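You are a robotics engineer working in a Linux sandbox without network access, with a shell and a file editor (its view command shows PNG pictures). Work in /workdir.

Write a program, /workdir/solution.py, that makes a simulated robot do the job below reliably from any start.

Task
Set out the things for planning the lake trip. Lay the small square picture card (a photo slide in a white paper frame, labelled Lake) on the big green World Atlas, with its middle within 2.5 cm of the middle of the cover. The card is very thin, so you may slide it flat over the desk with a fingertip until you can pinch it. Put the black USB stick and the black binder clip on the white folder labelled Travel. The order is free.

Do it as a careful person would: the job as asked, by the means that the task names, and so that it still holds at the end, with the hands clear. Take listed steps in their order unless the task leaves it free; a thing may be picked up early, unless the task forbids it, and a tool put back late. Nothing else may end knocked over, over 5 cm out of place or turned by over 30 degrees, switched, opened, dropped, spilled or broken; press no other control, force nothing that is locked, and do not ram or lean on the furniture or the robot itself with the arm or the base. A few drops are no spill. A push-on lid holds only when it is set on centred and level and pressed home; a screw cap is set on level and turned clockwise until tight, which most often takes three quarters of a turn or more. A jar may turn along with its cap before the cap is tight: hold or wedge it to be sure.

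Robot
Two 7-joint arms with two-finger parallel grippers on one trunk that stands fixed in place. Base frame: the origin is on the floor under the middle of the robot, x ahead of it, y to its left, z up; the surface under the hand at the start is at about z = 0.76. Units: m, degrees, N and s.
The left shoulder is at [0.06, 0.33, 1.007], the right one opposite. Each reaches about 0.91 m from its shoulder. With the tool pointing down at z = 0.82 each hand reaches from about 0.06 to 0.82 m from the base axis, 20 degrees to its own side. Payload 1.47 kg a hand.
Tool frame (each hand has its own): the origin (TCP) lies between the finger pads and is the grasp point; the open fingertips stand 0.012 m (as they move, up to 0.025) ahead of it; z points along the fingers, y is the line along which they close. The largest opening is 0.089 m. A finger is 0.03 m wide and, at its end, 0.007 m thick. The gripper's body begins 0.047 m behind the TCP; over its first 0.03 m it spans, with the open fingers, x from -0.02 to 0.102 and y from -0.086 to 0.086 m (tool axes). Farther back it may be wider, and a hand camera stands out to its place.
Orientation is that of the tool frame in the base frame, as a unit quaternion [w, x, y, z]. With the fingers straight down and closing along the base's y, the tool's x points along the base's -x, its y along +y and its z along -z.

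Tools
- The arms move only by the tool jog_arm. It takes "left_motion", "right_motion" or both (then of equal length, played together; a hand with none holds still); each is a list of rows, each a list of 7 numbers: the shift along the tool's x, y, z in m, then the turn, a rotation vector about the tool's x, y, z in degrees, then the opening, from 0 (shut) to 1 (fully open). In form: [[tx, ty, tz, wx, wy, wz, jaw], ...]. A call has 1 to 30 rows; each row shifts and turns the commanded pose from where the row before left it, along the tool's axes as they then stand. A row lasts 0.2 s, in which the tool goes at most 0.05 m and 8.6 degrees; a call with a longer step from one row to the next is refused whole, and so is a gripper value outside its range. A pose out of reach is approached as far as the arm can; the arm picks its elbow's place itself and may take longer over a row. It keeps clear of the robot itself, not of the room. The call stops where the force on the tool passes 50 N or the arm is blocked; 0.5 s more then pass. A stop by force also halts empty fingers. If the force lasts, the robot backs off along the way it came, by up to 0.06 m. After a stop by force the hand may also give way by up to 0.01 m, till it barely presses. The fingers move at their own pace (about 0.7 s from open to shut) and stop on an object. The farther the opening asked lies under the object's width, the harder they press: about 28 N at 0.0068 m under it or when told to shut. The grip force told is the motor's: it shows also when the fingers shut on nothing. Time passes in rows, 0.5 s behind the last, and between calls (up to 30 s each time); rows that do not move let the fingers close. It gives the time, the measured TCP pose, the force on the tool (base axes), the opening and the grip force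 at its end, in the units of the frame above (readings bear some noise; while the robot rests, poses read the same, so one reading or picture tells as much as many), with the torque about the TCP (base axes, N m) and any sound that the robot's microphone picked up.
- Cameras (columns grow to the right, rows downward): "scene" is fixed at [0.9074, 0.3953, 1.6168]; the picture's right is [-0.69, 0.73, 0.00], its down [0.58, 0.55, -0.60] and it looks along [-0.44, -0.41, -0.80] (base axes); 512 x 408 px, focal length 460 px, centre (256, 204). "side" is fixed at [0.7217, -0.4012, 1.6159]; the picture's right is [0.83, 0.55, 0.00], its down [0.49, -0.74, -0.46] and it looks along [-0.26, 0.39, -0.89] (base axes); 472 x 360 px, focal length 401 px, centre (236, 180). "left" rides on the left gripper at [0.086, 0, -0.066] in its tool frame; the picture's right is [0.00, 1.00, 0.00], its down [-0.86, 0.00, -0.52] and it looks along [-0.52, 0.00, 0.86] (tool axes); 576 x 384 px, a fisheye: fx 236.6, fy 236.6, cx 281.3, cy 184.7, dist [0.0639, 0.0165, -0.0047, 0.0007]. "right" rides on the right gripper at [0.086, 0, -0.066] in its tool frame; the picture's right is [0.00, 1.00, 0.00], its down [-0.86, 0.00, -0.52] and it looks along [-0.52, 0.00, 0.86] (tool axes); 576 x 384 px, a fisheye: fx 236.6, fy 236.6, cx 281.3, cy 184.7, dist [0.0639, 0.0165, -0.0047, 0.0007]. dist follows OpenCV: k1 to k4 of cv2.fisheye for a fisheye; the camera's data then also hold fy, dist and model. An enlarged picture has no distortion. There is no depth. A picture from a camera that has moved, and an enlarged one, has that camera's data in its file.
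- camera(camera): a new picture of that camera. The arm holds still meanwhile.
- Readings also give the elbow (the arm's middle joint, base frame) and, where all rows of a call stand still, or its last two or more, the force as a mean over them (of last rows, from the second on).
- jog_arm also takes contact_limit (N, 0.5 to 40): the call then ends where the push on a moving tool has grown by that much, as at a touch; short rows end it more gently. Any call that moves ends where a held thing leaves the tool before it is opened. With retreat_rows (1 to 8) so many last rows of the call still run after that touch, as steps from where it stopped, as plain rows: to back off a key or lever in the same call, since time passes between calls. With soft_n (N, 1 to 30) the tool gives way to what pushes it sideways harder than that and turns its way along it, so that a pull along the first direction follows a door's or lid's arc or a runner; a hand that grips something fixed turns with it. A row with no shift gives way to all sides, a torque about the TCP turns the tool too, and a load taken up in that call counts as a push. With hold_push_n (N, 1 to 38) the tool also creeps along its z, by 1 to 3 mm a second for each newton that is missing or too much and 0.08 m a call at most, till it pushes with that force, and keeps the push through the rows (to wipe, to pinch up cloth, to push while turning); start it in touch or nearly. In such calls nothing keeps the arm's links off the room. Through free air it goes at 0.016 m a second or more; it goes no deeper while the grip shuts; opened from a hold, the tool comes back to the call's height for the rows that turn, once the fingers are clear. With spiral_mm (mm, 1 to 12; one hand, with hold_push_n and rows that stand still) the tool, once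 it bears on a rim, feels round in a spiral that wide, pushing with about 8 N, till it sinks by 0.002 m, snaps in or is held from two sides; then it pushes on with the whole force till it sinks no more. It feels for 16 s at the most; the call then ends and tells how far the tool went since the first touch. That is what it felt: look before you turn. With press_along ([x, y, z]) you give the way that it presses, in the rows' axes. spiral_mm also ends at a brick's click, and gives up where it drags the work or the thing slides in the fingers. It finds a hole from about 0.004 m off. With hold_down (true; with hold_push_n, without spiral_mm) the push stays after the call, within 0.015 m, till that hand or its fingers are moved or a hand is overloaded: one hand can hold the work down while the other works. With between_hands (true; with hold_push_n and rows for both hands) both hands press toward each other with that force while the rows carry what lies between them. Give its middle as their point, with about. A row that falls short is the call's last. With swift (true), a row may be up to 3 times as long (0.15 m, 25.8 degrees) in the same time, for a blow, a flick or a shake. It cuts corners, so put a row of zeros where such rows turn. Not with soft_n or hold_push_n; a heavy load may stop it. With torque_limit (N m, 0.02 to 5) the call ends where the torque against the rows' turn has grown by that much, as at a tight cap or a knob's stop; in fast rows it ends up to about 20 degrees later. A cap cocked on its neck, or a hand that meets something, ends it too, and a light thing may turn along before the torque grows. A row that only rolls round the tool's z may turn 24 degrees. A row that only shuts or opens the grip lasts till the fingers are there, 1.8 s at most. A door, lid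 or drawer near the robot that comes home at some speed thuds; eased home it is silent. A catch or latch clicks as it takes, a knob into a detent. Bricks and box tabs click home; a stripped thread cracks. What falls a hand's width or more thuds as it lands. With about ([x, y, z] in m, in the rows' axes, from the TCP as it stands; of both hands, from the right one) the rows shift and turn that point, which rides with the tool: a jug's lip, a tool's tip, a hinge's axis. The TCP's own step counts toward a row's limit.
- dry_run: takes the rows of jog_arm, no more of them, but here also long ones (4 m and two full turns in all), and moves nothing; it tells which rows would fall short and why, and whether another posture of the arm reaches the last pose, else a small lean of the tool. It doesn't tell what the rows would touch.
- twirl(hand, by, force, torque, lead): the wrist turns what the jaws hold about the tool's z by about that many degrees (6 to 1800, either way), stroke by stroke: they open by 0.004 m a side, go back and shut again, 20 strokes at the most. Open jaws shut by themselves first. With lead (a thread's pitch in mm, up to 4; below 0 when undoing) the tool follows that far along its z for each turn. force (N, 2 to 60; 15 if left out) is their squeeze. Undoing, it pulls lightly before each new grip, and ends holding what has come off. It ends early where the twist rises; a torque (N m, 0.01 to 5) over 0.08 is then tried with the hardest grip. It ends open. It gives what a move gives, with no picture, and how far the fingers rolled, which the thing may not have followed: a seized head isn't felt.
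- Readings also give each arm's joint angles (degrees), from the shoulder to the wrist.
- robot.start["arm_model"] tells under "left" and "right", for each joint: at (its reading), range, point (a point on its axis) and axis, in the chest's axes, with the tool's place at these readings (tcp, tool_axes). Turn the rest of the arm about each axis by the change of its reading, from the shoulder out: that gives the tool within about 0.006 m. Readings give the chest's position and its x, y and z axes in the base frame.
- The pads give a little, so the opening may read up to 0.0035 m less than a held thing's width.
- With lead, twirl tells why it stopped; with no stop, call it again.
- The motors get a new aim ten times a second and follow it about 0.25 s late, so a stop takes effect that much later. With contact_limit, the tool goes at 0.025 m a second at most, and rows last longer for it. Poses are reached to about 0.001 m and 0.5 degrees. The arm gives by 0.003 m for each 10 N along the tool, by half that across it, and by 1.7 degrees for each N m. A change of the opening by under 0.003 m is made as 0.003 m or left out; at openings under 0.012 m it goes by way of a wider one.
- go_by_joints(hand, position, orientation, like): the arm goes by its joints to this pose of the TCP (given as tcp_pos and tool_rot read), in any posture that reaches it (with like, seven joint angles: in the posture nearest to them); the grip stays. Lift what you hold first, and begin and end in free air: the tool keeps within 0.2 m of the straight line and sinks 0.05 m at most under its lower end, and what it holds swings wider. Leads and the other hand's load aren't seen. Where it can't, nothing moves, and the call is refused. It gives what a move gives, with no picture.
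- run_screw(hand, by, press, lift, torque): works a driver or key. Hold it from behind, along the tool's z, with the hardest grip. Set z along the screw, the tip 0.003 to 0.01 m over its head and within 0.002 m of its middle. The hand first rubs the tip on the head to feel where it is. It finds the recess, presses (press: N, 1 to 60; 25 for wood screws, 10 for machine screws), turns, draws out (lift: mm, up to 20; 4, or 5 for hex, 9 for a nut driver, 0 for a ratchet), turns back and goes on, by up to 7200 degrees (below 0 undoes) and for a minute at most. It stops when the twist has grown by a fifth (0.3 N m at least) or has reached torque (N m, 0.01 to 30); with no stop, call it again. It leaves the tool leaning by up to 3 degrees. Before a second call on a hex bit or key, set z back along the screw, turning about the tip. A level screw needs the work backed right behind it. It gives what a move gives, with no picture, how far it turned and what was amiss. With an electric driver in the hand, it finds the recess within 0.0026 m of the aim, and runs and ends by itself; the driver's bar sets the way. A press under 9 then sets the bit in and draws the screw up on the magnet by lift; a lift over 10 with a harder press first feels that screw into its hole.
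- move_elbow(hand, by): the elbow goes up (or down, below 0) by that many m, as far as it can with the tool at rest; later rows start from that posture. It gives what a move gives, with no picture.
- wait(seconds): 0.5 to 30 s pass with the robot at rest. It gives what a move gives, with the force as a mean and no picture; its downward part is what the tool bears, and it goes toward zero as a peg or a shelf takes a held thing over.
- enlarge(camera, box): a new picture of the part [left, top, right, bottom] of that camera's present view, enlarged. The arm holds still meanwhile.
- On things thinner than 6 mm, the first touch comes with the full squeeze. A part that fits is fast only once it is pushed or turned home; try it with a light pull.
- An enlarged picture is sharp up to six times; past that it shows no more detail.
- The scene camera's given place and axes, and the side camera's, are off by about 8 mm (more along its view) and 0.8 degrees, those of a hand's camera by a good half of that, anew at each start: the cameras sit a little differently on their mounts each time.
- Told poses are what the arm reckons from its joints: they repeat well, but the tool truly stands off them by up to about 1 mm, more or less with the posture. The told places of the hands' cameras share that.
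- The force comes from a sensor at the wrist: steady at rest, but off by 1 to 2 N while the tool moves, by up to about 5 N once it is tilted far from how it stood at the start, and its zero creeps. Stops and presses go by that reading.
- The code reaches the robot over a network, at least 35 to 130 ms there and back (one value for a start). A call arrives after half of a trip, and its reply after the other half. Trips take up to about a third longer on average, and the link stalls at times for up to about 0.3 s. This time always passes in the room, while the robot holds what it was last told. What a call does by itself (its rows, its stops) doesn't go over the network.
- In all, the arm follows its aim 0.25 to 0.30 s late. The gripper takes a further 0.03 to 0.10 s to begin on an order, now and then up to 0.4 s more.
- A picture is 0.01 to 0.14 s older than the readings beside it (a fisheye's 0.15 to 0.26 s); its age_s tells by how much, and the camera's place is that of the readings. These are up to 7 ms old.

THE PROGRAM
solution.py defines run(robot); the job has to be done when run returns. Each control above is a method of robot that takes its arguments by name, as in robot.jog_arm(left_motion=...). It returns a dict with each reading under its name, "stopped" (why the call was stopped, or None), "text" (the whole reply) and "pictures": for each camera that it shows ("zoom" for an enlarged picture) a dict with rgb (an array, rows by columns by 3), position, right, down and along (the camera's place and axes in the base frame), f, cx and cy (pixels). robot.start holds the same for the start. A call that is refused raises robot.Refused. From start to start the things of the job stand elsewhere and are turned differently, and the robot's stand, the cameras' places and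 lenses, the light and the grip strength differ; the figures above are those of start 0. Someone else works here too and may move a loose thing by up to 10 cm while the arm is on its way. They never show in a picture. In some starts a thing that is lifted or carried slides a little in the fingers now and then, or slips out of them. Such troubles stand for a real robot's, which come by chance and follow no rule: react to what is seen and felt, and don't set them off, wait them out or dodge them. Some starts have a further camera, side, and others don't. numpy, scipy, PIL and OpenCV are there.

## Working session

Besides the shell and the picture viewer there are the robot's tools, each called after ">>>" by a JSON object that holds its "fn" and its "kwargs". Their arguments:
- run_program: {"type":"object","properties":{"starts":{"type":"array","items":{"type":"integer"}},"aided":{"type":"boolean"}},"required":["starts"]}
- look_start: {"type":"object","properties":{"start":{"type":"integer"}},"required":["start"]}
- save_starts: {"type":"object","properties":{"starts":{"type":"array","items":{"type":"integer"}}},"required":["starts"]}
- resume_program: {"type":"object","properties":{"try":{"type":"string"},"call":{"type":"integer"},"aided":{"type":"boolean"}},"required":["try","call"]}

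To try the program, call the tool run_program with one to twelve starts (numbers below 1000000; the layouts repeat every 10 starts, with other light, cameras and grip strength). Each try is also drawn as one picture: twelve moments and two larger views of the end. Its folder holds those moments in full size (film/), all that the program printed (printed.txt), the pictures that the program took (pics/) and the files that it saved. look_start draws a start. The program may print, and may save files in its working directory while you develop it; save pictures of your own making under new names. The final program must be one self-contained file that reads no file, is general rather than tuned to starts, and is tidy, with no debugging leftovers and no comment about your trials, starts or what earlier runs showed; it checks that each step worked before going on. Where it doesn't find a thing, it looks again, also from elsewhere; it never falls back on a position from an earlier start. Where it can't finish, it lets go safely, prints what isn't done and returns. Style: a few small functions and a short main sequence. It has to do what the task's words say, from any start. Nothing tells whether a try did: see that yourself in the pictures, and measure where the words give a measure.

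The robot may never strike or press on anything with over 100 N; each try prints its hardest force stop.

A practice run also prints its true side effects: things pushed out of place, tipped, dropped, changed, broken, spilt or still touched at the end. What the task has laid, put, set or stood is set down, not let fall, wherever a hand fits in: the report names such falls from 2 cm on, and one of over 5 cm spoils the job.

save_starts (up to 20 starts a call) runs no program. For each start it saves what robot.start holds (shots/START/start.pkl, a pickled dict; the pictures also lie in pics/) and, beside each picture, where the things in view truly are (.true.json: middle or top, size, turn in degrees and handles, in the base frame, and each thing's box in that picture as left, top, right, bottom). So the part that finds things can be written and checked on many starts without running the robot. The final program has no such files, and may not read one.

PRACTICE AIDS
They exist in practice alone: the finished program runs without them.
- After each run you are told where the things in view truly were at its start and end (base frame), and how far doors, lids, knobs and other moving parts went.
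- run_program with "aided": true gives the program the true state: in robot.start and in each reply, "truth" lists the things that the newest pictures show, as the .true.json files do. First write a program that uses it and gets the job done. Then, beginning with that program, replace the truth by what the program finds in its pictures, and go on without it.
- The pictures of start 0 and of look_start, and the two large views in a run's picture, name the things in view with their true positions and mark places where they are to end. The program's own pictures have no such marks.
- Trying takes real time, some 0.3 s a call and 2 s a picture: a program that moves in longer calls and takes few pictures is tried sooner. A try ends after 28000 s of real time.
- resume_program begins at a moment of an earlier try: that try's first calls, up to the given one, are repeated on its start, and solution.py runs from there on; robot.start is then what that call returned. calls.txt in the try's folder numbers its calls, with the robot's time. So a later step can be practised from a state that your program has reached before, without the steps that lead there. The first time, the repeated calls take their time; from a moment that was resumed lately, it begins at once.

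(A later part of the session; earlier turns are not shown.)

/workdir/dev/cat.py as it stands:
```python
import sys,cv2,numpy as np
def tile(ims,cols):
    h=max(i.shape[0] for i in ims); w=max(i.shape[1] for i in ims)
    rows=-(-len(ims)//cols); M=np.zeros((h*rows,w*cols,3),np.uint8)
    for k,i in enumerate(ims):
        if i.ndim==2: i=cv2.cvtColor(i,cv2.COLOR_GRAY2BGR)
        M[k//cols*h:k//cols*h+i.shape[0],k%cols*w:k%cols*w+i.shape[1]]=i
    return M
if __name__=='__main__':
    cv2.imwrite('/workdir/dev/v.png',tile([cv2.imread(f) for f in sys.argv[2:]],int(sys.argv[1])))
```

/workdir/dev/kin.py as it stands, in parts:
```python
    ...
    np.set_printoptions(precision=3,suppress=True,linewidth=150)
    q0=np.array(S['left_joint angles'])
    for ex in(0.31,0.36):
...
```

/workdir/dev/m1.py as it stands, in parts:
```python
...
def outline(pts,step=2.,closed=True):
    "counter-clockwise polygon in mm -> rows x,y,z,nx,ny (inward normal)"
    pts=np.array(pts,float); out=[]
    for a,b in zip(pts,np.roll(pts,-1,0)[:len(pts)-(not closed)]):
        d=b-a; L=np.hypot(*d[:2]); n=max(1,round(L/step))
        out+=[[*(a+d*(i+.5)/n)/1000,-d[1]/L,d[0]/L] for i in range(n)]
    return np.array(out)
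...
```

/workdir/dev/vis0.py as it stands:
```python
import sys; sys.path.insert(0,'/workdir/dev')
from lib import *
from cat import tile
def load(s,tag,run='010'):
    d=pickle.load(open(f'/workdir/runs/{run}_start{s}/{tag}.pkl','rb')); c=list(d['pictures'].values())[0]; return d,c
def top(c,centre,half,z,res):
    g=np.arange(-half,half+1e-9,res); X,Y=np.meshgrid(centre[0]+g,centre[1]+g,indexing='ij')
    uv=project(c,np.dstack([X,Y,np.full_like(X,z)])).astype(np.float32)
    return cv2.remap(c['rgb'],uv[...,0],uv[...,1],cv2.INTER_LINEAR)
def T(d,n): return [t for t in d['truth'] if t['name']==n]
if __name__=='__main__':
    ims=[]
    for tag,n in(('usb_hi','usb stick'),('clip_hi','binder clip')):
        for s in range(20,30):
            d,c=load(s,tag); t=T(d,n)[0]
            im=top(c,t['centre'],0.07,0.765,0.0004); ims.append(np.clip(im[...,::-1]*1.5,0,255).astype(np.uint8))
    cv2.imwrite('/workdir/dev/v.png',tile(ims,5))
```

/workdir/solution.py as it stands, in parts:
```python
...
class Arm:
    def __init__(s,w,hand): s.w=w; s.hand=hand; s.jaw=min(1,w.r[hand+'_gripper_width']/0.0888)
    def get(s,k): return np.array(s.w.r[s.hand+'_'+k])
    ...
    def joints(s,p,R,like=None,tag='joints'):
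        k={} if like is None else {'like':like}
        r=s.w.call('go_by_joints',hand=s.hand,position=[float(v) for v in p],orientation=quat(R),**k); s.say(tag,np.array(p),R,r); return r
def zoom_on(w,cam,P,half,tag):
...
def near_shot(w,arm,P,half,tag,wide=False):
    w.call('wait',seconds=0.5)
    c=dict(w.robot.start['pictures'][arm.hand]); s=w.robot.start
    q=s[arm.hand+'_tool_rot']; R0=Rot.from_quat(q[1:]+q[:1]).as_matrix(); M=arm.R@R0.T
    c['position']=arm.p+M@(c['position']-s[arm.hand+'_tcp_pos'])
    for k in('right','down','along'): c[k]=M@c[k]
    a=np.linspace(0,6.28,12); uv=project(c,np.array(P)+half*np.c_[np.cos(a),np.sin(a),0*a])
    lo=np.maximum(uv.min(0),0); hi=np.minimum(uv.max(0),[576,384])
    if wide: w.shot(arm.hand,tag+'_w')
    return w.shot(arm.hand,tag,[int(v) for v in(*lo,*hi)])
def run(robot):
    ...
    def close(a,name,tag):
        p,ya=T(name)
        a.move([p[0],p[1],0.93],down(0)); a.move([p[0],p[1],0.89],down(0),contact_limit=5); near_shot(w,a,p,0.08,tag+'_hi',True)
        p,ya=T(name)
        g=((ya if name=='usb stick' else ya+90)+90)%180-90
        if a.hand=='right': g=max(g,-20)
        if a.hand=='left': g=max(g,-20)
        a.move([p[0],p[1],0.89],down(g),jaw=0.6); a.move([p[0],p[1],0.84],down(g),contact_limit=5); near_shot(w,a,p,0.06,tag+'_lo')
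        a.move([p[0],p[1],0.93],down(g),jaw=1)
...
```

```bash
cd /workdir; df -h . | tail -1; cat > dev/core.py <<'E'
"""Put the USB stick and the binder clip on the Travel folder and lay the Lake slide on the World Atlas.

Things are found by matching their outlines in top views made from the hand cameras' pictures.
What only the right hand reaches is passed to the left hand by way of the atlas's cover.
The slide is drawn over the desk's edge with a fingertip, pinched there and laid down.
"""
from collections import namedtuple

import cv2
import numpy as np
from scipy.optimize import least_squares
from scipy.spatial.transform import Rotation

DESK = 0.76         # height of the desk top
CLEAR = 0.93        # TCP height at which the hand passes over what stands on the desk
TIP = 0.025         # how far nearly shut fingertips stand ahead of the TCP
OPEN = 0.0888       # the largest opening
FINGER = 0.03, 0.0125   # a finger's width and its thickness at the height of the atlas's cover

Thing = namedtuple("Thing", "name size outline period least_score")
Spot = namedtuple("Spot", "xy z yaw")   # z is the height of the surface that a thing lies on


class Failed(Exception):
    """A step didn't work."""


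# ---------------------------------------------------------------- geometry

def wrap(angle, period=360):
    return (angle + period / 2) % period - period / 2


def turn(yaw):
    """The rotation about the vertical by this many degrees."""
    return Rotation.from_euler("z", yaw, degrees=True).as_matrix()


def down(yaw):
    """Tool orientation with the fingers down; at yaw 0 the camera is on the robot's side."""
    return turn(yaw) @ np.diag([-1.0, 1.0, -1.0])


def slanted(heading, dip):
    """Tool orientation with one finger over the other, pointing along a heading and dipping."""
    c, s = np.cos(np.radians(dip)), np.sin(np.radians(dip))
    return turn(heading) @ np.array([[0, -s, c], [-1, 0, 0], [0, -c, -s]])


def place(spot, offset):
    """The point at this offset in a spot's own axes."""
    return spot.xy + np.asarray(offset) @ turn(spot.yaw)[:2, :2].T


def outside(thing, spot, xy):
    """How far points lie outside the outline of a rectangular thing (below 0: inside)."""
    local = (xy - spot.xy) @ turn(spot.yaw)[:2, :2]
    return np.max(np.abs(local) - np.array(thing.size[:2]) / 2, axis=-1)


# ---------------------------------------------------------------- outlines (given in mm)

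def line(corners, step):
    """Rows (x, y, z, nx, ny) along a path; the normal points to the path's left."""
    rows = []
    for a, b in zip(np.array(corners[:-1], float), np.array(corners[1:], float)):
        length = np.hypot(*(b - a)[:2])
        count = max(1, round(length / step))
        normal = (a[1] - b[1]) / length, (b[0] - a[0]) / length
        rows += [[*(a + (b - a) * (i + 0.5) / count) / 1000, *normal] for i in range(count)]
    return np.array(rows)


def mirrored(corners, step):
    """A closed outline that is symmetric about its x axis, from its corners at y < 0."""
    return line(corners + [(x, -y, z) for x, y, z in corners[::-1]] + corners[:1], step)


def rectangle(length, width, z, step):
    return mirrored([(-length / 2, -width / 2, z), (length / 2, -width / 2, z)], step)


def hole(outline):
    return outline * [1, 1, 1, -1, -1]


def wire(corners, step):
    """Both sides of a thin wire that runs along a path."""
    middle = line(corners, step)
    side = np.c_[middle[:, 3:] * 0.0009, np.zeros((len(middle), 3))]
    return np.r_[middle - side, hole(middle + side)]


# The stick and the clip have their origin where they are gripped, and are gripped along their y.
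STICK = Thing("USB stick", (0.058, 0.018, 0.009), mirrored(
    [(-22, -7, 6), (-20, -9.2, 6), (20.5, -9.2, 6), (22.7, -6, 6), (35.5, -6, 7)], 2.5), 360, 0.62)
CLIP = Thing("binder clip", (0.045, 0.032, 0.017), np.r_[
    mirrored([(-8.8, -16, 16), (8.5, -16, 12.5)], 2),
    wire([(x, y, 8.7) for x, y in [(15.5, -5.1), (30, -6.3), (34, -2.5), (34, 2.5), (30, 6.3), (15.5, 5.1)]], 3),
], 360, 0.45)
CARD = Thing("Lake slide", (0.05, 0.05, 0.001),
             np.r_[rectangle(50, 50, 1, 4), hole(rectangle(34.7, 22.7, 1, 3))], 180, 0.68)
ATLAS = Thing("World Atlas", (0.3, 0.3, 0.035), rectangle(300, 300, 35, 10), 90, 0.45)
FOLDER = Thing("Travel folder", (0.298, 0.232, 0.043), rectangle(298, 232, 43, 8), 180, 0.45)

# Weights on the logarithms of red, green and blue that make a thing stand out from its ground.
LESS_RED, MORE_RED, LIGHT, DARK = (-1, 1, 0), (1, -1, 0), (0, 0.3, 0), (0, -0.3, 0)


# ---------------------------------------------------------------- vision

def project(camera, points):
    """Pixel coordinates of points in the base frame."""
    rays = points - camera["position"]
    x, y, z = (rays @ camera[axis] for axis in ("right", "down", "along"))
    if camera.get("model") == "fisheye":
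        radius = np.hypot(x, y) + 1e-9
        angle = np.arctan2(radius, z)
        scale = angle * np.polyval([*camera["dist"][::-1], 1], angle ** 2) / radius
    else:
        scale = 1 / np.maximum(z, 1e-6)
    return np.stack([camera["cx"] + camera["f"] * scale * x, camera["cy"] + camera["f"] * scale * y], -1)


def carried(camera, rotation, position):
    """The camera turned by this rotation and set at this position."""
    return {**camera, "position": position, **{k: rotation @ camera[k] for k in ("right", "down", "along")}}


def top_view(picture, cue, xy, z, cells, cell):
    """The cue on a level plane, `cells` cells to each side of xy: rows along x, columns along y; NaN if unseen."""
    steps = np.arange(-cells, cells + 1) * cell
    x, y = np.meshgrid(xy[0] + steps, xy[1] + steps, indexing="ij")
    pixels = project(picture, np.dstack([x, y, np.full_like(x, z)])).astype(np.float32)
    image = np.log(cv2.GaussianBlur(picture["rgb"].astype(np.float32), (0, 0), 0.8) + 4) @ np.float32(cue)
    return cv2.remap(image, pixels, None, cv2.INTER_LINEAR, borderValue=np.nan)


def edges(view, cell):
    """The view's gradient along x and y, scaled to a length near 1 at clear edges and near 0 elsewhere."""
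    gradient = np.gradient(cv2.GaussianBlur(view, (0, 0), max(1.1, 0.0007 / cell)), min(cell * 1000, 1.0))
    return np.nan_to_num(gradient / (np.hypot(*gradient) + 0.012)).astype(np.float32)


def match(picture, cue, outline, near, reach, cell, yaws):
    """The best fit of an outline within `reach` of a spot, as (score up to 1, spot)."""
    cells, margin = round(reach / cell), int(np.hypot(*outline[:, :2].T).max() / cell) + 2
    size, heights = 2 * cells + 1, np.round(outline[:, 2] * 500) / 500
    layers = {z: edges(top_view(picture, cue, near.xy, near.z + z, cells + margin, cell), cell) for z in set(heights)}
    best = -1, near
    for yaw in yaws:
        axes, total = turn(yaw)[:2, :2].T, np.zeros((size, size), np.float32)
        corners = np.round(outline[:, :2] @ axes / cell).astype(int) + margin
        for (i, j), normal, z in zip(corners, outline[:, 3:] @ axes, heights):
            for gradient, weight in zip(layers[z], normal):
                cv2.scaleAdd(gradient[i:i + size, j:j + size], weight, total, total)
        if total.max() / len(outline) > best[0]:
            peak = np.array(np.unravel_index(total.argmax(), total.shape))
            best = total.max() / len(outline), Spot(near.xy + (peak - cells) * cell, near.z, yaw)
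    return best


def locate(picture, cue, thing, near, reach):
    """Where the picture shows the thing within `reach` of a spot, or None."""
    cell, step = (0.003, 1.5) if thing.size[0] > 0.1 else (0.0007, 4)
    _, spot = match(picture, cue, thing.outline, near, reach, cell, np.arange(0, thing.period, step))
    yaws = spot.yaw + step * np.linspace(-1, 1, 9)
    score, spot = match(picture, cue, thing.outline, spot, 3 * cell, cell / 2, yaws)
    note("locate", thing.name, score, spot)  #DEV
    return spot if score >= thing.least_score else None


def mount_error(pictures, tools, xy, z):
    """The shift and turn of a hand camera, in tool axes, that make its views of a printed plane agree."""
    cells, cell = 200, 0.0005
    views = [np.nan_to_num(top_view(picture, MORE_RED, xy, z, cells, cell)) for picture in pictures]
    views = [np.uint8(np.clip((view - np.median(view)) * 600, 0, 255)) for view in views]
    mask = cv2.circle(np.zeros_like(views[0]), (cells, cells), 120, 255, -1)
    first = cv2.goodFeaturesToTrack(cv2.GaussianBlur(views[0], (0, 0), 2), 40, 0.1, 10, mask=mask, blockSize=9)
    if first is None:
        raise Failed("no print to calibrate the hand camera on")
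    tracks = [cv2.calcOpticalFlowPyrLK(views[0], view, first, None, winSize=(41, 41), maxLevel=3)[0] for view in views]
    seen = [np.c_[xy + (track[:, 0, ::-1] - cells) * cell, np.full(len(first), z)] for track in tracks]

    def misfit(error):
        hits = []
        for picture, tool, points in zip(pictures, tools, seen):
            rays = Rotation.from_rotvec(tool @ error[3:]).apply(points - picture["position"])
            eye = picture["position"] + tool @ error[:3]
            hits.append(eye[:2] + rays[:, :2] * (z - eye[2]) / rays[:, 2:])
        return np.r_[(hits - np.mean(hits, axis=0)).ravel() / 0.001, error[:3] / 0.006, error[3:] / 0.008]

    fit = least_squares(misfit, np.zeros(6), loss="soft_l1", x_scale=0.005)
    note("calibrate", len(first), fit.x * 1000, np.median(np.abs(fit.fun[:-6])), np.abs(fit.fun[:-6]).max())  #DEV
    if np.median(np.abs(fit.fun[:-6])) > 1:
        raise Failed("the hand camera's views don't agree")
    return fit.x


# ---------------------------------------------------------------- an arm with its camera

class Arm:
    def __init__(self, robot, hand):
        self.robot, self.hand, self.side = robot, hand, 1 if hand == "left" else -1
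        self.shoulder = np.array([0.06, 0.33 * self.side])
        self.rest = np.array([0.40, 0.42 * self.side, 1.03])
        self.read(robot.start)
        self.opening, self.error = OPEN, np.zeros(6)
        camera = robot.start["pictures"][hand]
        self.camera = carried(camera, self.rot.T, self.rot.T @ (camera["position"] - self.pos))

    def read(self, reply):
        self.pos = np.array(reply[self.hand + "_tcp_pos"])
        self.rot = Rotation.from_quat(np.roll(reply[self.hand + "_tool_rot"], -1)).as_matrix()
        self.width = reply[self.hand + "_gripper_width"]
        self.wrist = reply[self.hand + "_joint angles"][6]
        return reply

    def jog(self, rows, **options):
        """Play rows of shift and turn at the present opening; True if something stopped them."""
        rows = [[*map(float, row), self.opening / OPEN] for row in rows]
        return any(self.read(self.robot.jog_arm(**{self.hand + "_motion": rows[i:i + 30]}, **options))["stopped"]
                   for i in range(0, len(rows), 30))

    def grip(self, opening):
        self.opening = min(opening, OPEN)
        self.jog([np.zeros(6)])

    def glide(self, pos, rot=None, step=0.04, **options):
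        """Go straight toward a pose; True if something stopped the hand."""
        shift = self.rot.T @ (pos - self.pos)
        spin = np.zeros(3) if rot is None else Rotation.from_matrix(self.rot.T @ rot).as_rotvec(degrees=True)
        count = int(max(np.linalg.norm(shift) / step, np.linalg.norm(spin) / 8)) + 1
        return self.jog([[*Rotation.from_rotvec(-spin * i / count, degrees=True).apply(shift / count), *spin / count]
                         for i in range(count)], **options)

    def move(self, pos, rot=None, step=0.04, **options):
        """Go to a pose and make sure that the hand is there."""
        rot = self.rot if rot is None else rot
        for _ in range(3):
            if self.glide(pos, rot, step, **options):
                raise Failed(f"the {self.hand} hand was stopped on its way")
            if np.linalg.norm(pos - self.pos) < 0.003 and Rotation.from_matrix(self.rot.T @ rot).magnitude() < 0.03:
                return
        raise Failed(f"the {self.hand} hand can't reach {np.round(pos, 2)}")

    def touch(self, pos, rot=None):
        """Feel toward a place; True if the hand met something."""
        return self.glide(pos, rot, step=0.0025, contact_limit=3)

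    def lift(self, z, step=0.04):
        if z > self.pos[2] + 0.001:
            self.glide([*self.pos[:2], z], step=step)

    def swing(self, pos, rot, joints):
        """Go through free air to a pose, in the posture nearest to these joint angles."""
        quaternion = np.roll(Rotation.from_matrix(rot).as_quat(), 1)
        self.read(self.robot.go_by_joints(hand=self.hand, position=[float(v) for v in pos],
                                          orientation=quaternion.tolist(), like=[float(v) for v in joints]))

    def distance(self, xy):
        return np.linalg.norm(xy - self.shoulder)

    def bearing(self, xy):
        return np.degrees(np.arctan2(*(xy[:2] - self.shoulder)[::-1]))

    def wrist_for(self, xy, yaw):
        """The last joint's angle with the elbow up and the fingers down at this place and yaw."""
        return wrap(180 + self.side * (yaw - self.bearing(xy)))

    def yaw_for(self, xy, wrist):
        return self.bearing(xy) + self.side * (wrist - 180)

    def park(self):
        """Rise and swing out of the way."""
        if np.linalg.norm(self.pos - self.rest) > 0.01:
            self.lift(CLEAR)
            self.glide(self.rest, turn(self.bearing(self.rest) - self.bearing(self.pos)) @ self.rot)

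    def home(self, wrist=-155):
        """Park with the fingers down, the elbow up and the last joint at this angle."""
        self.park()
        joints = [-self.side * self.bearing(self.rest), -20, 0, 130, 0, 70, wrist]
        self.swing(self.rest, down(self.yaw_for(self.rest, wrist)), joints)

    def hover(self, xy, z, yaw=None):
        """Bring the fingers, pointing down, over a place; the wrist is unwound first where it has to be."""
        yaw = self.yaw_for(xy, np.copysign(155, self.wrist)) if yaw is None else yaw
        wrist = self.wrist_for(xy, yaw)
        if abs(wrist) > 172:
            wrist = np.copysign(172, self.wrist)
        if abs(wrist - self.wrist) > 120 or self.rot[2, 2] > -0.95:
            self.home(np.clip(wrist, -160, 160))
        if np.linalg.norm(xy - self.pos[:2]) > 0.015 or self.rot[:, 0] @ down(yaw)[:, 0] < 0.95:
            self.lift(CLEAR)
            self.move([*xy, max(z, CLEAR)], down(yaw))
        self.move([*xy, z], down(yaw), **({"contact_limit": 5} if z < min(CLEAR, self.pos[2] - 0.002) else {}))

    def look(self, xy=None, z=None, reach=None):
        """A picture from the hand camera at rest: the whole view, or enlarged around a place."""
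        self.read(self.robot.wait(seconds=0.5))
        if xy is None:
            picture = self.robot.camera(camera=self.hand)["pictures"][self.hand]
        else:
            camera = carried(self.camera, self.rot, self.pos + self.rot @ self.camera["position"])
            pixels = project(camera, np.array([[*xy, z] + turn(a)[:, 0] * reach for a in range(0, 360, 30)]))
            box = np.clip([pixels.min(axis=0), pixels.max(axis=0)], 0, camera["rgb"].shape[1::-1])
            picture = self.robot.enlarge(camera=self.hand, box=box.astype(int).ravel().tolist())["pictures"]["zoom"]
        rotation = Rotation.from_rotvec(self.rot @ self.error[3:]).as_matrix()
        return carried(picture, rotation, picture["position"] + self.rot @ self.error[:3])

    def calibrate(self, xy, z):
        """Measure how the camera sits on the hand, by viewing print on a level plane from several sides."""
        self.error, pictures, tools = np.zeros(6), [], []
        for wrist, height in (-160, 0.2), (-100, 0.14), (-40, 0.2), (20, 0.14):
            self.hover(xy, z + height, self.yaw_for(xy, wrist))
            pictures.append(self.look(xy, z, 0.11))
            tools.append(self.rot)
        self.error = mount_error(pictures, tools, xy, z)

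    def slide(self, spot, height, yaw, path, force):
        """Press shut fingertips on a thing and draw it along a path."""
        if not self.touch([*path[0], spot.z + height + TIP - 0.008], down(yaw)):
            raise Failed("the fingertips met nothing")
        self.jog([np.zeros(6)] * 3, hold_push_n=force)
        for xy in path[1:]:
            if self.glide([*xy, self.pos[2]], step=0.004, hold_push_n=force):
                break
        self.lift(self.pos[2] + 0.012, step=0.003)


# ---------------------------------------------------------------- the desk and what lies on it

class Desk:
    def __init__(self, robot):
        self.left, self.right = Arm(robot, "left"), Arm(robot, "right")
        self.atlas = self.folder = self.edge = None
        self.seen = {}

    def take(self, arm):
        """Hand the room over the desk to this arm."""
        (self.right if arm is self.left else self.left).park()
        return arm

    def arm_for(self, xy):
        """The left arm wherever it reaches well, as only it reaches the folder."""
        return self.take(self.left if self.left.distance(xy) < max(0.66, self.right.distance(xy)) else self.right)

    def ground(self, xy):
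        """The height of the surface at a place, and the cue that shows black things on it."""
        if outside(ATLAS, self.atlas, xy) < 0:
            return DESK + ATLAS.size[2], MORE_RED
        if self.folder and outside(FOLDER, self.folder, xy) < 0:
            return DESK + FOLDER.size[2], DARK
        return DESK, LESS_RED

    def see(self, arm, thing, xy, reach):
        """Look for a small thing around a place from where the hand is."""
        z, cue = self.ground(xy)
        picture = arm.look(xy, z, 1.15 * reach + 0.045)
        spot = locate(picture, LIGHT if thing is CARD else cue, thing, Spot(xy, z, 0), reach)
        if spot:
            self.seen[thing.name] = spot.xy
            return spot._replace(z=self.ground(spot.xy)[0])

    def search(self, thing, first):
        """Find a small thing: where it was last seen or expected, then all around the atlas."""
        first = self.seen.get(thing.name, first)
        places = [self.atlas.xy + [x, y] for x in (0.2, 0.0) for y in (-0.2, 0.0, 0.2, 0.4)]
        places = [first] + sorted(places, key=lambda xy: np.linalg.norm(xy - first))
        for shift, height in (0.0, 0.2), (-0.05, 0.24):
            for xy in places:
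                arm = self.arm_for(xy)
                arm.grip(OPEN) if arm.opening < OPEN and arm.pos[2] > CLEAR - 0.01 else None
                arm.hover(arm.shoulder + (xy + [shift, 0] - arm.shoulder) * min(1, 0.66 / arm.distance(xy)), DESK + height)
                spot = self.see(arm, thing, xy, 0.11)
                if spot:
                    return spot
        raise Failed(f"the {thing.name} is not in sight")

    def survey(self, arm, thing, cue, places, height):
        """Find a large thing from these places in turn, then measure it from straight above."""
        self.take(arm)
        for xy in np.array(places):
            for reach in 0.2, 0.03:
                arm.hover(xy - [0.03, 0], height)
                spot = locate(arm.look(), cue, thing, Spot(xy, DESK, 0), reach)
                if not spot:
                    break
                if np.linalg.norm(spot.xy - xy) < 0.03:
                    return spot
                xy = spot.xy
        raise Failed(f"the {thing.name} is not in sight")

    def find_atlas(self):
        places = [(0.45, -0.15), (0.45, -0.35), (0.45, 0.05)]
        self.atlas = self.survey(self.right, ATLAS, LESS_RED, [self.atlas.xy] + places if self.atlas else places, 1.1)

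    def find_folder(self):
        places = [(0.62, 0.25), (0.5, 0.4), (0.55, 0.1)]
        self.folder = self.survey(self.left, FOLDER, LIGHT, [self.folder.xy] + places if self.folder else places, 1.05)

    def calibrate(self):
        """Calibrate both hand cameras on the atlas's title."""
        z, cells, cell = DESK + ATLAS.size[2], 60, 0.002
        view = top_view(self.right.look(), MORE_RED, self.atlas.xy, z, cells, cell)
        gold = np.argwhere(view > (np.nanmedian(view) + np.nanpercentile(view, 99.5)) / 2)
        title = self.atlas.xy + (np.median(gold, axis=0) - cells) * cell
        for arm in self.right, self.left:
            self.take(arm).calibrate(title, z)

    def close_in(self, arm, thing, spot, yaw_of, opening, offset=(0, 0)):
        """Hover just over a thing till it is seen to lie still under the fingers; gives its spot and the yaw."""
        arm.lift(CLEAR)
        arm.grip(opening)
        for height in 0.13, 0.07, 0.07, 0.07, 0.07:
            yaw = yaw_of(spot)
            arm.hover(spot.xy + offset, max(spot.z + height, DESK + 0.075), yaw)
            last, spot = spot, self.see(arm, thing, spot.xy, 0.02)
            if not spot:
                raise Failed(f"the {thing.name} has moved")
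            if height < 0.1 and np.linalg.norm(spot.xy - last.xy) < 0.003 and abs(wrap(yaw_of(spot) - yaw)) < 6:
                return spot, yaw_of(spot)
        raise Failed(f"the {thing.name} doesn't lie still")


# ---------------------------------------------------------------- the stick and the clip

def grasp_yaw(arm, spot):
    """Of the two yaws that grip a thing across, the one that keeps the camera on the robot's side."""
    middle = 0 if spot.z == DESK else arm.yaw_for(spot.xy, -70)
    return middle + wrap(spot.yaw - middle, 180)


def room_wanted(desk, spot, opening):
    """How much farther from the atlas a thing must lie for the open fingers to pass."""
    corners = np.array([[x, y] for x in (-0.5, 0, 0.5) for y in (-1, 1)]) * [FINGER[0], opening / 2 + FINGER[1]]
    return 0.003 - outside(ATLAS, desk.atlas, place(spot, corners)).min() if spot.z == DESK else 0


def draw_clear(desk, arm, thing, spot, distance):
    """Slide a thing away from the atlas with a fingertip."""
    away = np.array([outside(ATLAS, desk.atlas, spot.xy + step) - outside(ATLAS, desk.atlas, spot.xy - step)
                     for step in np.eye(2) * 0.001])
    goal = spot.xy + away / np.linalg.norm(away) * distance
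    arm.grip(0)
    arm.slide(spot, thing.size[2], grasp_yaw(arm, spot), [spot.xy, goal], 5)
    desk.seen[thing.name] = goal


def pick(desk, arm, thing, spot):
    """Grip a thing across its body."""
    opening = thing.size[1] + 0.009
    spot, yaw = desk.close_in(arm, thing, spot, lambda s: grasp_yaw(arm, s), opening)
    if room_wanted(desk, spot, opening) > 0:
        draw_clear(desk, arm, thing, spot, room_wanted(desk, spot, opening) + 0.006)
        spot, yaw = desk.close_in(arm, thing, spot._replace(xy=desk.seen[thing.name]), lambda s: grasp_yaw(arm, s), opening)
    arm.move([*spot.xy, arm.pos[2]], down(yaw))
    goal = [*spot.xy, spot.z + TIP + 0.0015]
    if arm.touch(goal, down(yaw)):
        arm.lift(arm.pos[2] + 0.002)
        arm.grip(thing.size[1] + 0.003)
        if arm.touch(goal, down(yaw)):
            arm.lift(arm.pos[2] + 0.002)
    arm.grip(0)
    if abs(arm.width - thing.size[1]) > 0.005:
        raise Failed(f"the {thing.name} is not in the grip")


def set_down(desk, arm, thing, xy):
    """Carry a gripped thing low over the desk and set it down at a place."""
    z, held = desk.ground(xy)[0] + TIP, arm.width
    try:
        arm.move([*arm.pos[:2], max(z, arm.pos[2]) + 0.014], step=0.015)
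        arm.move([*xy, arm.pos[2]], down(arm.yaw_for(xy, np.clip(arm.wrist, -150, 150))), step=0.025)
    finally:
        desk.seen[thing.name] = arm.pos[:2]
    if abs(arm.width - held) > 0.005:
        raise Failed(f"the {thing.name} has slipped")
    arm.touch([*xy, z - 0.004])
    arm.grip(held + 0.016)
    arm.lift(CLEAR)


def advance_to_folder(desk, thing, offset):
    """Take a thing one step toward its place on the folder; True if it is seen to lie there."""
    spot = desk.search(thing, desk.atlas.xy + [0.2, -0.05])
    if outside(FOLDER, desk.folder, spot.xy) < -0.045:
        return True
    arm = desk.arm_for(spot.xy)
    pick(desk, arm, thing, spot)
    set_down(desk, arm, thing, place(desk.folder, offset) if arm is desk.left else desk.atlas.xy - [0.08, 0])
    return False


# ---------------------------------------------------------------- the slide

def feel_edge(desk, y):
    """The x of the desk's near edge, felt with the side of the fingertips."""
    arm, z = desk.take(desk.left), DESK + TIP - 0.007
    arm.lift(CLEAR)
    arm.grip(0)
    for x in desk.atlas.xy[0] - np.array([0.15, 0.18, 0.21]):
        arm.hover(np.array([x, y]), DESK + 0.06, 0)
        if not arm.touch([x, y, z]) and arm.touch([x + 0.15, y, z]):
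            edge = arm.pos[0] + FINGER[0] / 2
            arm.move(arm.pos - [0.01, 0, 0])
            return edge
    raise Failed("the desk's edge was not felt")


def draw_to_edge(desk, spot):
    """Slide the card along the side of the atlas till it juts out over the desk's edge; gives its spot there."""
    lane, press = desk.atlas.xy[1] + ATLAS.size[1] / 2 + 0.08, np.array([0.009, 0])
    desk.edge = desk.edge or feel_edge(desk, spot.xy[1] + 0.08)
    arm, goal = desk.take(desk.left), np.array([desk.edge + 0.007, lane])
    for _ in range(4):
        spot, _ = desk.close_in(arm, CARD, spot, lambda s: 0, 0, press)
        if np.all(np.abs(spot.xy - goal) < [0.0025, 0.015]):
            return spot
        arm.slide(spot, CARD.size[2], 0, np.array([spot.xy, [max(spot.xy[0], goal[0]), lane], goal]) + press, 7)
        desk.seen[CARD.name], spot = goal, spot._replace(xy=goal)
    raise Failed("the slide doesn't follow the fingertip")


def pinch(desk, spot):
    """Take the jutting card by its faces; gives its middle in tool axes."""
    arm, rot = desk.left, slanted(-70, 10)
    grip = np.array([desk.edge - 0.026, spot.xy[1] + 0.008, DESK + 0.009])
    arm.lift(CLEAR)
    arm.grip(0.04)
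    arm.swing([desk.edge + 0.04, spot.xy[1], 0.87], slanted(-65, 20), [25, 10, -7, 160, 120, 70, 100])
    arm.move(grip + [0.02, 0.03, 0.07], slanted(-70, 25))
    arm.move(grip + [-0.003, 0.05, 0.05], rot)
    arm.move(grip + [-0.003, 0.05, 0], rot, contact_limit=8)
    arm.move(grip, rot, contact_limit=6)
    arm.grip(0)
    return arm.rot.T @ ([*spot.xy, DESK] - arm.pos)


def lay_down(desk, middle):
    """Carry the pinched card over the atlas, rest its low edge on the cover and let it lean down flat."""
    arm, heading, cover = desk.left, -125, DESK + ATLAS.size[2]
    rot, ahead = slanted(heading, 55), turn(heading)[:2, 0]
    xy = desk.atlas.xy - middle[0] * rot[:2, 0] - 0.004 * ahead
    arm.move(arm.pos + [0, 0, 0.02], step=0.01)
    arm.move([*arm.pos[:2] + [0.05, 0], cover + 0.045], slanted(-80, 35), step=0.02)
    arm.move([*arm.pos[:2] + [0.03, 0], cover + 0.07], slanted(-100, 50), step=0.02)
    arm.move([*xy, cover + 0.07], rot, step=0.02)
    desk.seen[CARD.name] = desk.atlas.xy
    arm.touch([*xy, cover + 0.03])
    arm.grip(0.045)
    arm.grip(0.08)
    arm.move(arm.pos + [*-0.05 * ahead, 0.04], step=0.015)


def advance_to_atlas(desk):
    """Take the card one step toward the middle of the atlas; True if it is seen to lie there."""
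    spot = desk.search(CARD, desk.atlas.xy + [0.03, 0.25])
    if spot.z == DESK:
        lay_down(desk, pinch(desk, draw_to_edge(desk, spot)))
    elif np.linalg.norm(spot.xy - desk.atlas.xy) > 0.012:
        arm = desk.take(desk.right)
        spot, yaw = desk.close_in(arm, CARD, spot, lambda s: arm.yaw_for(s.xy, -140), 0)
        arm.slide(spot, CARD.size[2], yaw, [spot.xy, desk.atlas.xy], 7)
        desk.seen[CARD.name] = desk.atlas.xy
    else:
        return True
    return False


# ---------------------------------------------------------------- the job

def persist(robot, desk, step, *arguments):
    """Repeat a step till it reports success, letting go and rising after each mishap."""
    for _ in range(7):
        try:
            if step(desk, *arguments):
                return True
        except (Failed, robot.Refused) as trouble:
            print("Trying again:", trouble)
            for arm in desk.left, desk.right:
                if arm.pos[2] < CLEAR - 0.01:
                    arm.grip(arm.width + 0.012)
                    arm.lift(CLEAR)
    return False


def get_ready(desk):
    """Set both arms upright, calibrate their cameras and find the atlas and the folder."""
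    desk.left.home()
    desk.right.home()
    desk.find_atlas()
    desk.calibrate()
    desk.find_folder()
    desk.find_atlas()
    return True


def run(robot):
    desk = Desk(robot)
    jobs = {"the USB stick on the Travel folder": (advance_to_folder, STICK, (0.035, 0)),
            "the binder clip on the Travel folder": (advance_to_folder, CLIP, (-0.035, 0)),
            "the Lake slide on the World Atlas": (advance_to_atlas,)}
    ready = persist(robot, desk, get_ready)
    undone = [name for name, job in jobs.items() if not (ready and persist(robot, desk, *job))]
    desk.left.park()
    desk.right.park()
    print("Not done: " + "; ".join(undone) if undone else "Done.")
E
cat > dev/wrap.py <<'E'


# ================= dev wrapper =================
import pickle as _pk, sys as _sys, traceback as _tb
np.set_printoptions(precision=4, suppress=True, linewidth=200)
_LOG = []; _ST = {'truth': {}, 'n': 0}
_NAMES = {'USB stick': 'usb stick', 'binder clip': 'binder clip', 'Lake slide': 'photo slide', 'World Atlas': 'book', 'Travel folder': 'file folder'}
def _true(name):
    t = _ST['truth'].get(_NAMES[name])
    if not t: return None
    a = np.radians(t['yaw']); c = np.array(t['centre'][:2]); y = t['yaw']
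    if name == 'binder clip': c = c - 0.0165*np.array([-np.sin(a), np.cos(a)]); y += 90
    if name == 'USB stick': c = c - 0.007*np.array([np.cos(a), np.sin(a)])
    return c, y
def note(*a):
    if a[0] == 'locate':
        _, name, score, spot = a; t = _true(name)
        _LOG.append(f"   LOC pic{_ST['n']} {name} score={score:.2f} xy={spot.xy} z={spot.z:.3f} yaw={spot.yaw:.0f}" + (f" ERR={np.round((spot.xy-t[0])*1000,1)} {wrap(spot.yaw-t[1],90 if 'a' in name else 360):.0f}" if t else ''))
    else: _LOG.append('   ' + ' '.join(str(x) for x in a))
class _Proxy:
    def __init__(s, robot): s.r = robot; s.start = robot.start; s.Refused = robot.Refused; s.k = 0
    def __getattr__(s, name):
        def f(**k):
            who = '<'.join([fr.name for fr in _tb.extract_stack()[-2:-7:-1] if fr.name not in ('<genexpr>', 'jog', 'glide', 'persist', 'run', '_run')][:3])
            try: r = getattr(s.r, name)(**k)
            except s.Refused as e:
                _LOG.append(f'REFUSED {name} {who} {e}'); raise
            s.k += 1
            h = k.get('hand') or k.get('camera') or ('left' if 'left_motion' in k else 'right')
            if r.get('pictures'):
                _ST['n'] += 1
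                for t in sorted(r.get('truth', []), key=lambda t: t['centre'][2]):
                    if t['name'] != 'file folder' or t['centre'][2] > 0.79: _ST['truth'][t['name']] = t
                if SAVE: _pk.dump({**r, 'call': k, 'who': who}, open(f"p{_ST['n']:03d}.pkl", 'wb'))
            elif name != 'wait' and h in ('left', 'right'):
                _LOG.append(f"{s.k} t={r['t']} {h[0].upper()} {who} p={np.array(r[h+'_tcp_pos'])} F={np.array(r[h+'_ft_force'])} w={r[h+'_gripper_width']} q={np.round(r[h+'_joint angles']).astype(int).tolist()}" + (f" STOP {r['stopped']}" if r['stopped'] else '') + (' SOUND' if 'thud' in r['text'] else ''))
            _ST['t'] = r['t']
            return r
        return f
_run = run
_print = print
def print(*a):
    _LOG.append('PRINT ' + ' '.join(map(str, a))); _print(f"[{_ST.get('t')}]", *a)
def run(robot):
    try: _run(_Proxy(robot))
    finally: open('log.txt', 'w').write('\n'.join(_LOG) + '\n')
E
cat > dev/build.sh <<'E'
#!/bin/bash
# dev: core + wrapper (+ optional extra); final: core without #DEV lines
cd /workdir
if [ "$1" = final ]; then grep -v '#DEV' dev/core.py > solution.py
else (cat dev/core.py dev/wrap.py; echo "SAVE = ${SAVE:-True}"; [ -n "$1" ] && cat "$1") > solution.py; fi
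python -c "import ast,sys; ast.parse(open('solution.py').read())"
E
chmod +x dev/build.sh; dev/build.sh; cd dev; python - <<'E'
import sys; sys.path.insert(0,'/workdir')
import solution as S, numpy as np, time
from vis0 import load,T,side
print(np.abs(S.slanted(-70,12)-side(-70,12)).max())
for s in range(20,30):
    S._LOG.clear()
    for tag,th,cue,xy,reach in(('R1',S.ATLAS,S.LESS_RED,(0.45,-0.15),0.2),('L2',S.FOLDER,S.LIGHT,(0.62,0.25),0.2),('L1',S.FOLDER,S.LIGHT,(0.62,0.25),0.2),('cal2',S.CARD,S.LIGHT,None,0.11),('clip_hi',S.CLIP,S.LESS_RED,None,0.11),('usb_hi',S.STICK,S.LESS_RED,None,0.11)):
        d,c=load(s,tag); S._ST['truth']={t['name']:t for t in sorted(d['truth'],key=lambda t:t['centre'][2])}
        if xy is None: xy=S._true(th.name)[0]
        t0=time.time(); S.locate(c,cue,th,S.Spot(np.array(xy),0.76,0),reach); S._LOG[-1]+=f' {time.time()-t0:.1f}s'
    if s<24: print('\n'.join(S._LOG))
    else: print([l.split('score=')[1][:4] for l in S._LOG])
E
```

```text
/dev/vda        252G  1.8G   80G   3% /
5.551115123125783e-17
   LOC pic0 World Atlas score=0.74 xy=[ 0.4695 -0.1755] z=0.760 yaw=0 ERR=[-0.5 -5.5] 0 0.2s
   LOC pic0 Travel folder score=0.54 xy=[0.6905 0.2575] z=0.760 yaw=60 ERR=[-9.5  5.5] 2 0.3s
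   LOC pic0 Travel folder score=0.46 xy=[0.6905 0.2575] z=0.760 yaw=60 ERR=[-9.5  5.5] 2 0.3s
   LOC pic0 Lake slide score=0.92 xy=[0.4792 0.0414] z=0.760 yaw=91 ERR=[-1.8  1.4] 0 0.3s
   LOC pic0 binder clip score=0.64 xy=[ 0.6703 -0.175 ] z=0.760 yaw=323 ERR=[-0.7 -4.2] 1 0.5s
   LOC pic0 USB stick score=0.79 xy=[ 0.6559 -0.255 ] z=0.760 yaw=299 ERR=[-0.7 -3.2] 0 0.3s
   LOC pic0 World Atlas score=0.54 xy=[ 0.417 -0.174] z=0.760 yaw=0 ERR=[-3. -4.] 0 0.1s
   LOC pic0 Travel folder score=0.50 xy=[0.656 0.244] z=0.760 yaw=59 ERR=[ 6. -8.] 1 0.2s
   LOC pic0 Travel folder score=0.49 xy=[0.638 0.256] z=0.760 yaw=61 ERR=[-12.   4.] 3 0.2s
   LOC pic0 Lake slide score=0.90 xy=[0.3432 0.1772] z=0.760 yaw=77 ERR=[ 3.2 -3.8] 2 0.3s
   LOC pic0 binder clip score=0.65 xy=[ 0.608  -0.1673] z=0.760 yaw=64 ERR=[0.  2.1] 3 0.5s
   LOC pic0 USB stick score=0.83 xy=[ 0.6216 -0.2986] z=0.760 yaw=83 ERR=[-1.4  0.4] 1 0.3s
   LOC pic0 World Atlas score=0.57 xy=[ 0.423  -0.2175] z=0.760 yaw=0 ERR=[3.  2.5] 0 0.1s
   LOC pic0 Travel folder score=0.51 xy=[0.6395 0.2065] z=0.760 yaw=60 ERR=[-10.5   4.5] 2 0.2s
   LOC pic0 Travel folder score=0.46 xy=[0.638 0.208] z=0.760 yaw=60 ERR=[-12.   6.] 2 0.2s
   LOC pic0 Lake slide score=0.92 xy=[0.4942 0.0203] z=0.760 yaw=60 ERR=[-1.8 -0.7] 0 0.2s
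   LOC pic0 binder clip score=0.63 xy=[ 0.6054 -0.264 ] z=0.760 yaw=69 ERR=[3.8 4.2] 2 0.4s
   LOC pic0 USB stick score=0.82 xy=[ 0.6257 -0.3571] z=0.760 yaw=153 ERR=[2.4 2.1] 0 0.3s
   LOC pic0 World Atlas score=0.82 xy=[ 0.474  -0.2145] z=0.760 yaw=0 ERR=[4.  5.5] 0 0.1s
   LOC pic0 Travel folder score=0.52 xy=[0.692  0.1975] z=0.760 yaw=57 ERR=[-8.  -4.5] -1 0.2s
   LOC pic0 Travel folder score=0.46 xy=[0.6875 0.2005] z=0.760 yaw=60 ERR=[-12.5  -1.5] 2 0.2s
   LOC pic0 Lake slide score=0.92 xy=[0.48   0.0047] z=0.760 yaw=167 ERR=[ 0.  -6.3] 0 0.2s
   LOC pic0 binder clip score=0.70 xy=[ 0.6678 -0.2106] z=0.760 yaw=60 ERR=[4.6 8.4] 2 0.4s
   LOC pic0 USB stick score=0.85 xy=[ 0.6691 -0.3058] z=0.760 yaw=68 ERR=[3.8 6.7] 1 0.3s
['0.58', '0.59', '0.58', '0.92', '0.62', '0.80']
['0.55', '0.50', '0.49', '0.91', '0.73', '0.85']
['0.80', '0.52', '0.46', '0.92', '0.67', '0.82']
['0.81', '0.51', '0.45', '0.91', '0.72', '0.86']
['0.80', '0.61', '0.55', '0.93', '0.69', '0.86']
['0.81', '0.64', '0.58', '0.91', '0.70', '0.85']
```

```bash
cd /workdir; sed -i 's/rectangle(298, 232, 43, 8), 180, 0.45)/rectangle(298, 232, 43, 8), 180, 0.35)/' dev/core.py; dev/build.sh
```

```text
(no output)
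```

>>> {"fn": "run_program", "kwargs": {"starts": [0,2], "aided": true}}

```text
start 0: the program crashed; ended at 15 s after 8 calls; force stops 0; side effects: none; picture: runs/011_start0/film.png
truly, at the start (base frame, m): photo slide middle [0.481, 0.04, 0.761], turned -89.0 degrees; book middle [0.47, -0.17, 0.777], turned -90.0 degrees; usb stick middle [0.66, -0.258, 0.764], turned -61.0 degrees; file folder middle [0.7, 0.252, 0.798], turned 58.0 degrees; binder clip middle [0.684, -0.181, 0.768], turned -128.0 degrees; stapled manual middle [0.575, -0.46, 0.763], turned -82.0 degrees; letter middle [0.56, -0.495, 0.787], its own corners [[0.423, -0.418, 0.79], [0.451, -0.605, 0.77], [0.697, -0.572, 0.789], [0.668, -0.385, 0.766]], 100% lying open; monitor middle [0.85, -0.265, 0.975], turned -88.0 degrees; lid middle [0.725, -0.02, 0.844], turned -90.0 degrees; monitor power key middle [0.811, -0.492, 0.863], slid to -0.0 (shut 0.0, open 0.003); lid middle [0.69, -0.08, 0.799], turned -90.0 degrees; stapled report middle [0.65, 0.27, 0.773], turned -70.0 degrees; keyboard middle [0.595, -0.575, 0.778], turned -52.0 degrees; file folder middle [0.66, 0.276, 0.781], turned 14.0 degrees; file folder middle [0.62, 0.3, 0.764], turned -30.0 degrees; stapled report middle [0.69, 0.27, 0.79], turned -30.0 degrees
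truly, at the end (base frame, m): photo slide middle [0.481, 0.04, 0.761], turned -89.0 degrees; book middle [0.47, -0.17, 0.777], turned -90.0 degrees; usb stick middle [0.66, -0.258, 0.764], turned -61.0 degrees; file folder middle [0.7, 0.252, 0.798], turned 58.0 degrees; binder clip middle [0.684, -0.181, 0.768], turned -128.0 degrees; file folder middle [0.62, 0.3, 0.764], turned -30.0 degrees; computer backup key middle [0.686, 0.645, 0.95], slid to -0.0 (shut 0.0, open 0.003); file folder middle [0.66, 0.276, 0.781], turned 14.0 degrees; stapled report middle [0.65, 0.27, 0.773], turned -70.0 degrees; stapled report middle [0.69, 0.27, 0.79], turned -30.0 degrees; lid middle [0.69, -0.08, 0.799], turned -90.0 degrees; lid middle [0.725, -0.02, 0.844], turned -90.0 degrees; balm jar middle [0.69, -0.08, 0.781], turned -90.0 degrees; monitor middle [0.85, -0.265, 0.975], turned -88.0 degrees; vitamin bottle middle [0.725, -0.02, 0.804], turned -90.0 degrees
truly, parts that move: monitor power key slides from 0 (shut) to 3 (open) mm: -0 at the start, -0 to -0 on the way, -0 at the end; keyboard enter key slides from 0 (shut) to 3 (open) mm: -0 at the start, -0 to -0 on the way, -0 at the end; keyboard print key slides from 0 (shut) to 3 (open) mm: -0 at the start, -0 to -0 on the way, -0 at the end; computer backup key slides from 0 (shut) to 3 (open) mm: -0 at the start, -0 to -0 on the way, -0 at the end
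Traceback (most recent call last):
  File "solution.py", line 654, in run
    try: _run(_Proxy(robot))
         ~~~~^^^^^^^^^^^^^^^
  File "solution.py", line 605, in run
    ready = persist(robot, desk, get_ready)
  File "solution.py", line 578, in persist
    if step(desk, *arguments):
       ~~~~^^^^^^^^^^^^^^^^^^
  File "solution.py", line 593, in get_ready
    desk.find_atlas()
    ~~~~~~~~~~~~~~~^^
  File "solution.py", line 397, in find_atlas
    self.atlas = self.survey(self.right, ATLAS, LESS_RED, [self.atlas.xy] + places if self.atlas else places, 1.1)
                 ~~~~~~~~~~~^^^^^^^^^^^^^^^^^^^^^^^^^^^^^^^^^^^^^^^^^^^^^^^^^^^^^^^^^^^^^^^^^^^^^^^^^^^^^^^^^^^^^^
  File "solution.py", line 387, in survey
    spot = locate(arm.look(), cue, thing, Spot(xy, DESK, 0), reach)
                  ~~~~~~~~^^
  File "solution.py", line 303, in look
    picture = self.robot.camera(camera=self.hand)["pictures"][self.hand]
              ~~~~~~~~~~~~~~~~~^^^^^^^^^^^^^^^^^^
  File "solution.py", line 646, in f
    _ST['t'] = r['t']
               ~^^^^^
KeyError: 't'

start 2: the program crashed; ended at 12 s after 8 calls; force stops 0; side effects: none; picture: runs/011_start2/film.png
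truly, at the start (base frame, m): photo slide middle [0.496, 0.021, 0.761], turned 60.0 degrees; book middle [0.42, -0.22, 0.777], turned -90.0 degrees; usb stick middle [0.617, -0.356, 0.764], turned 153.0 degrees; file folder middle [0.65, 0.202, 0.798], turned 58.0 degrees; binder clip middle [0.608, -0.253, 0.768], turned -23.0 degrees; monitor middle [0.8, -0.315, 0.975], turned -88.0 degrees; lid middle [0.64, -0.13, 0.799], turned -90.0 degrees; stapled manual middle [0.525, -0.51, 0.763], turned -82.0 degrees; letter middle [0.51, -0.545, 0.787], its own corners [[0.373, -0.468, 0.79], [0.401, -0.655, 0.77], [0.647, -0.622, 0.789], [0.618, -0.435, 0.766]], 100% lying open; balm jar middle [0.64, -0.13, 0.781], turned -90.0 degrees; monitor power key middle [0.761, -0.542, 0.863], slid to -0.0 (shut 0.0, open 0.003); file folder middle [0.61, 0.226, 0.781], turned 14.0 degrees; stapled report middle [0.6, 0.22, 0.773], turned -70.0 degrees; lid middle [0.675, -0.07, 0.844], turned -90.0 degrees; file folder middle [0.57, 0.25, 0.764], turned -30.0 degrees; stapled report middle [0.64, 0.22, 0.79], turned -30.0 degrees
truly, at the end (base frame, m): photo slide middle [0.496, 0.021, 0.761], turned 60.0 degrees; book middle [0.42, -0.22, 0.777], turned -90.0 degrees; usb stick middle [0.617, -0.356, 0.764], turned 153.0 degrees; file folder middle [0.65, 0.202, 0.798], turned 58.0 degrees; binder clip middle [0.608, -0.253, 0.768], turned -23.0 degrees; computer eject key middle [0.636, 0.58, 1.003], slid to -0.0 (shut 0.0, open 0.003); computer backup key middle [0.636, 0.595, 0.95], slid to -0.0 (shut 0.0, open 0.003); computer power key middle [0.636, 0.67, 0.95], slid to -0.0 (shut 0.0, open 0.003); file folder middle [0.57, 0.25, 0.764], turned -30.0 degrees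; disc tray middle [0.695, 0.63, 1.031], slid to 0.0 (shut 0.0, open 0.14); lid middle [0.675, -0.07, 0.844], turned -90.0 degrees; lid middle [0.64, -0.13, 0.799], turned -90.0 degrees; file folder middle [0.61, 0.226, 0.781], turned 14.0 degrees; stapled report middle [0.6, 0.22, 0.773], turned -70.0 degrees; balm jar middle [0.64, -0.13, 0.781], turned -90.0 degrees; stapled report middle [0.64, 0.22, 0.79], turned -30.0 degrees
truly, parts that move: monitor power key slides from 0 (shut) to 3 (open) mm: -0 at the start, -0 to -0 on the way, -0 at the end; computer eject key slides from 0 (shut) to 3 (open) mm: -0 at the start, -0 to -0 on the way, -0 at the end; computer backup key slides from 0 (shut) to 3 (open) mm: -0 at the start, -0 to -0 on the way, -0 at the end; computer power key slides from 0 (shut) to 3 (open) mm: -0 at the start, -0 to -0 on the way, -0 at the end; disc tray slides from 0 (shut) to 140 (open) mm: 0 at the start, 0 to 0 on the way, 0 at the end
Traceback (most recent call last):
  File "solution.py", line 654, in run
    try: _run(_Proxy(robot))
         ~~~~^^^^^^^^^^^^^^^
  File "solution.py", line 605, in run
    ready = persist(robot, desk, get_ready)
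  File "solution.py", line 578, in persist
    if step(desk, *arguments):
       ~~~~^^^^^^^^^^^^^^^^^^
  File "solution.py", line 593, in get_ready
    desk.find_atlas()
    ~~~~~~~~~~~~~~~^^
  File "solution.py", line 397, in find_atlas
    self.atlas = self.survey(self.right, ATLAS, LESS_RED, [self.atlas.xy] + places if self.atlas else places, 1.1)
                 ~~~~~~~~~~~^^^^^^^^^^^^^^^^^^^^^^^^^^^^^^^^^^^^^^^^^^^^^^^^^^^^^^^^^^^^^^^^^^^^^^^^^^^^^^^^^^^^^^
  File "solution.py", line 387, in survey
    spot = locate(arm.look(), cue, thing, Spot(xy, DESK, 0), reach)
                  ~~~~~~~~^^
  File "solution.py", line 303, in look
    picture = self.robot.camera(camera=self.hand)["pictures"][self.hand]
              ~~~~~~~~~~~~~~~~~^^^^^^^^^^^^^^^^^^
  File "solution.py", line 646, in f
    _ST['t'] = r['t']
               ~^^^^^
KeyError: 't'
```

```bash
cd /workdir; sed -i "s/_ST\['t'\] = r\['t'\]/_ST['t'] = r.get('t', _ST.get('t'))/; s/if SAVE: _pk.dump({\*\*r, /if SAVE: _pk.dump({**_ST['last'], **r, /; s/^            s.k += 1$/            s.k += 1\n            if 't' in r: _ST['last'] = r/" dev/wrap.py; dev/build.sh; cat runs/011_start0/log.txt
```

```text
1 t=3.2 L park<home p=[0.401  0.4196 1.0305] F=[ 0.2  0.2 -0.5] w=0.0888 q=[-2, -25, -10, 130, -5, 74, -149]
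2 t=5.0 L swing<home<get_ready p=[0.4003 0.4202 1.0296] F=[ 0.2  0.2 -0.4] w=0.0888 q=[-11, -25, -3, 130, -1, 74, -154]
3 t=7.0 R park<home p=[ 0.3991 -0.4205  1.0298] F=[ 0.1 -0.2  0.3] w=0.0888 q=[64, -55, -53, 127, -40, 92, -140]
4 t=9.3 R swing<home<get_ready p=[ 0.4    -0.4203  1.0298] F=[-0.1 -0.2  0. ] w=0.0888 q=[-11, -25, -3, 130, -2, 74, -154]
5 t=12.1 R move<hover p=[ 0.4196 -0.1511  1.1009] F=[ 0.1 -0.1  0.1] w=0.0888 q=[8, -15, 16, 110, 4, 84, -159]
6 t=13.7 R move<hover p=[ 0.4204 -0.1487  1.0998] F=[0. 0. 0.] w=0.0888 q=[8, -15, 16, 110, 4, 84, -158]
```

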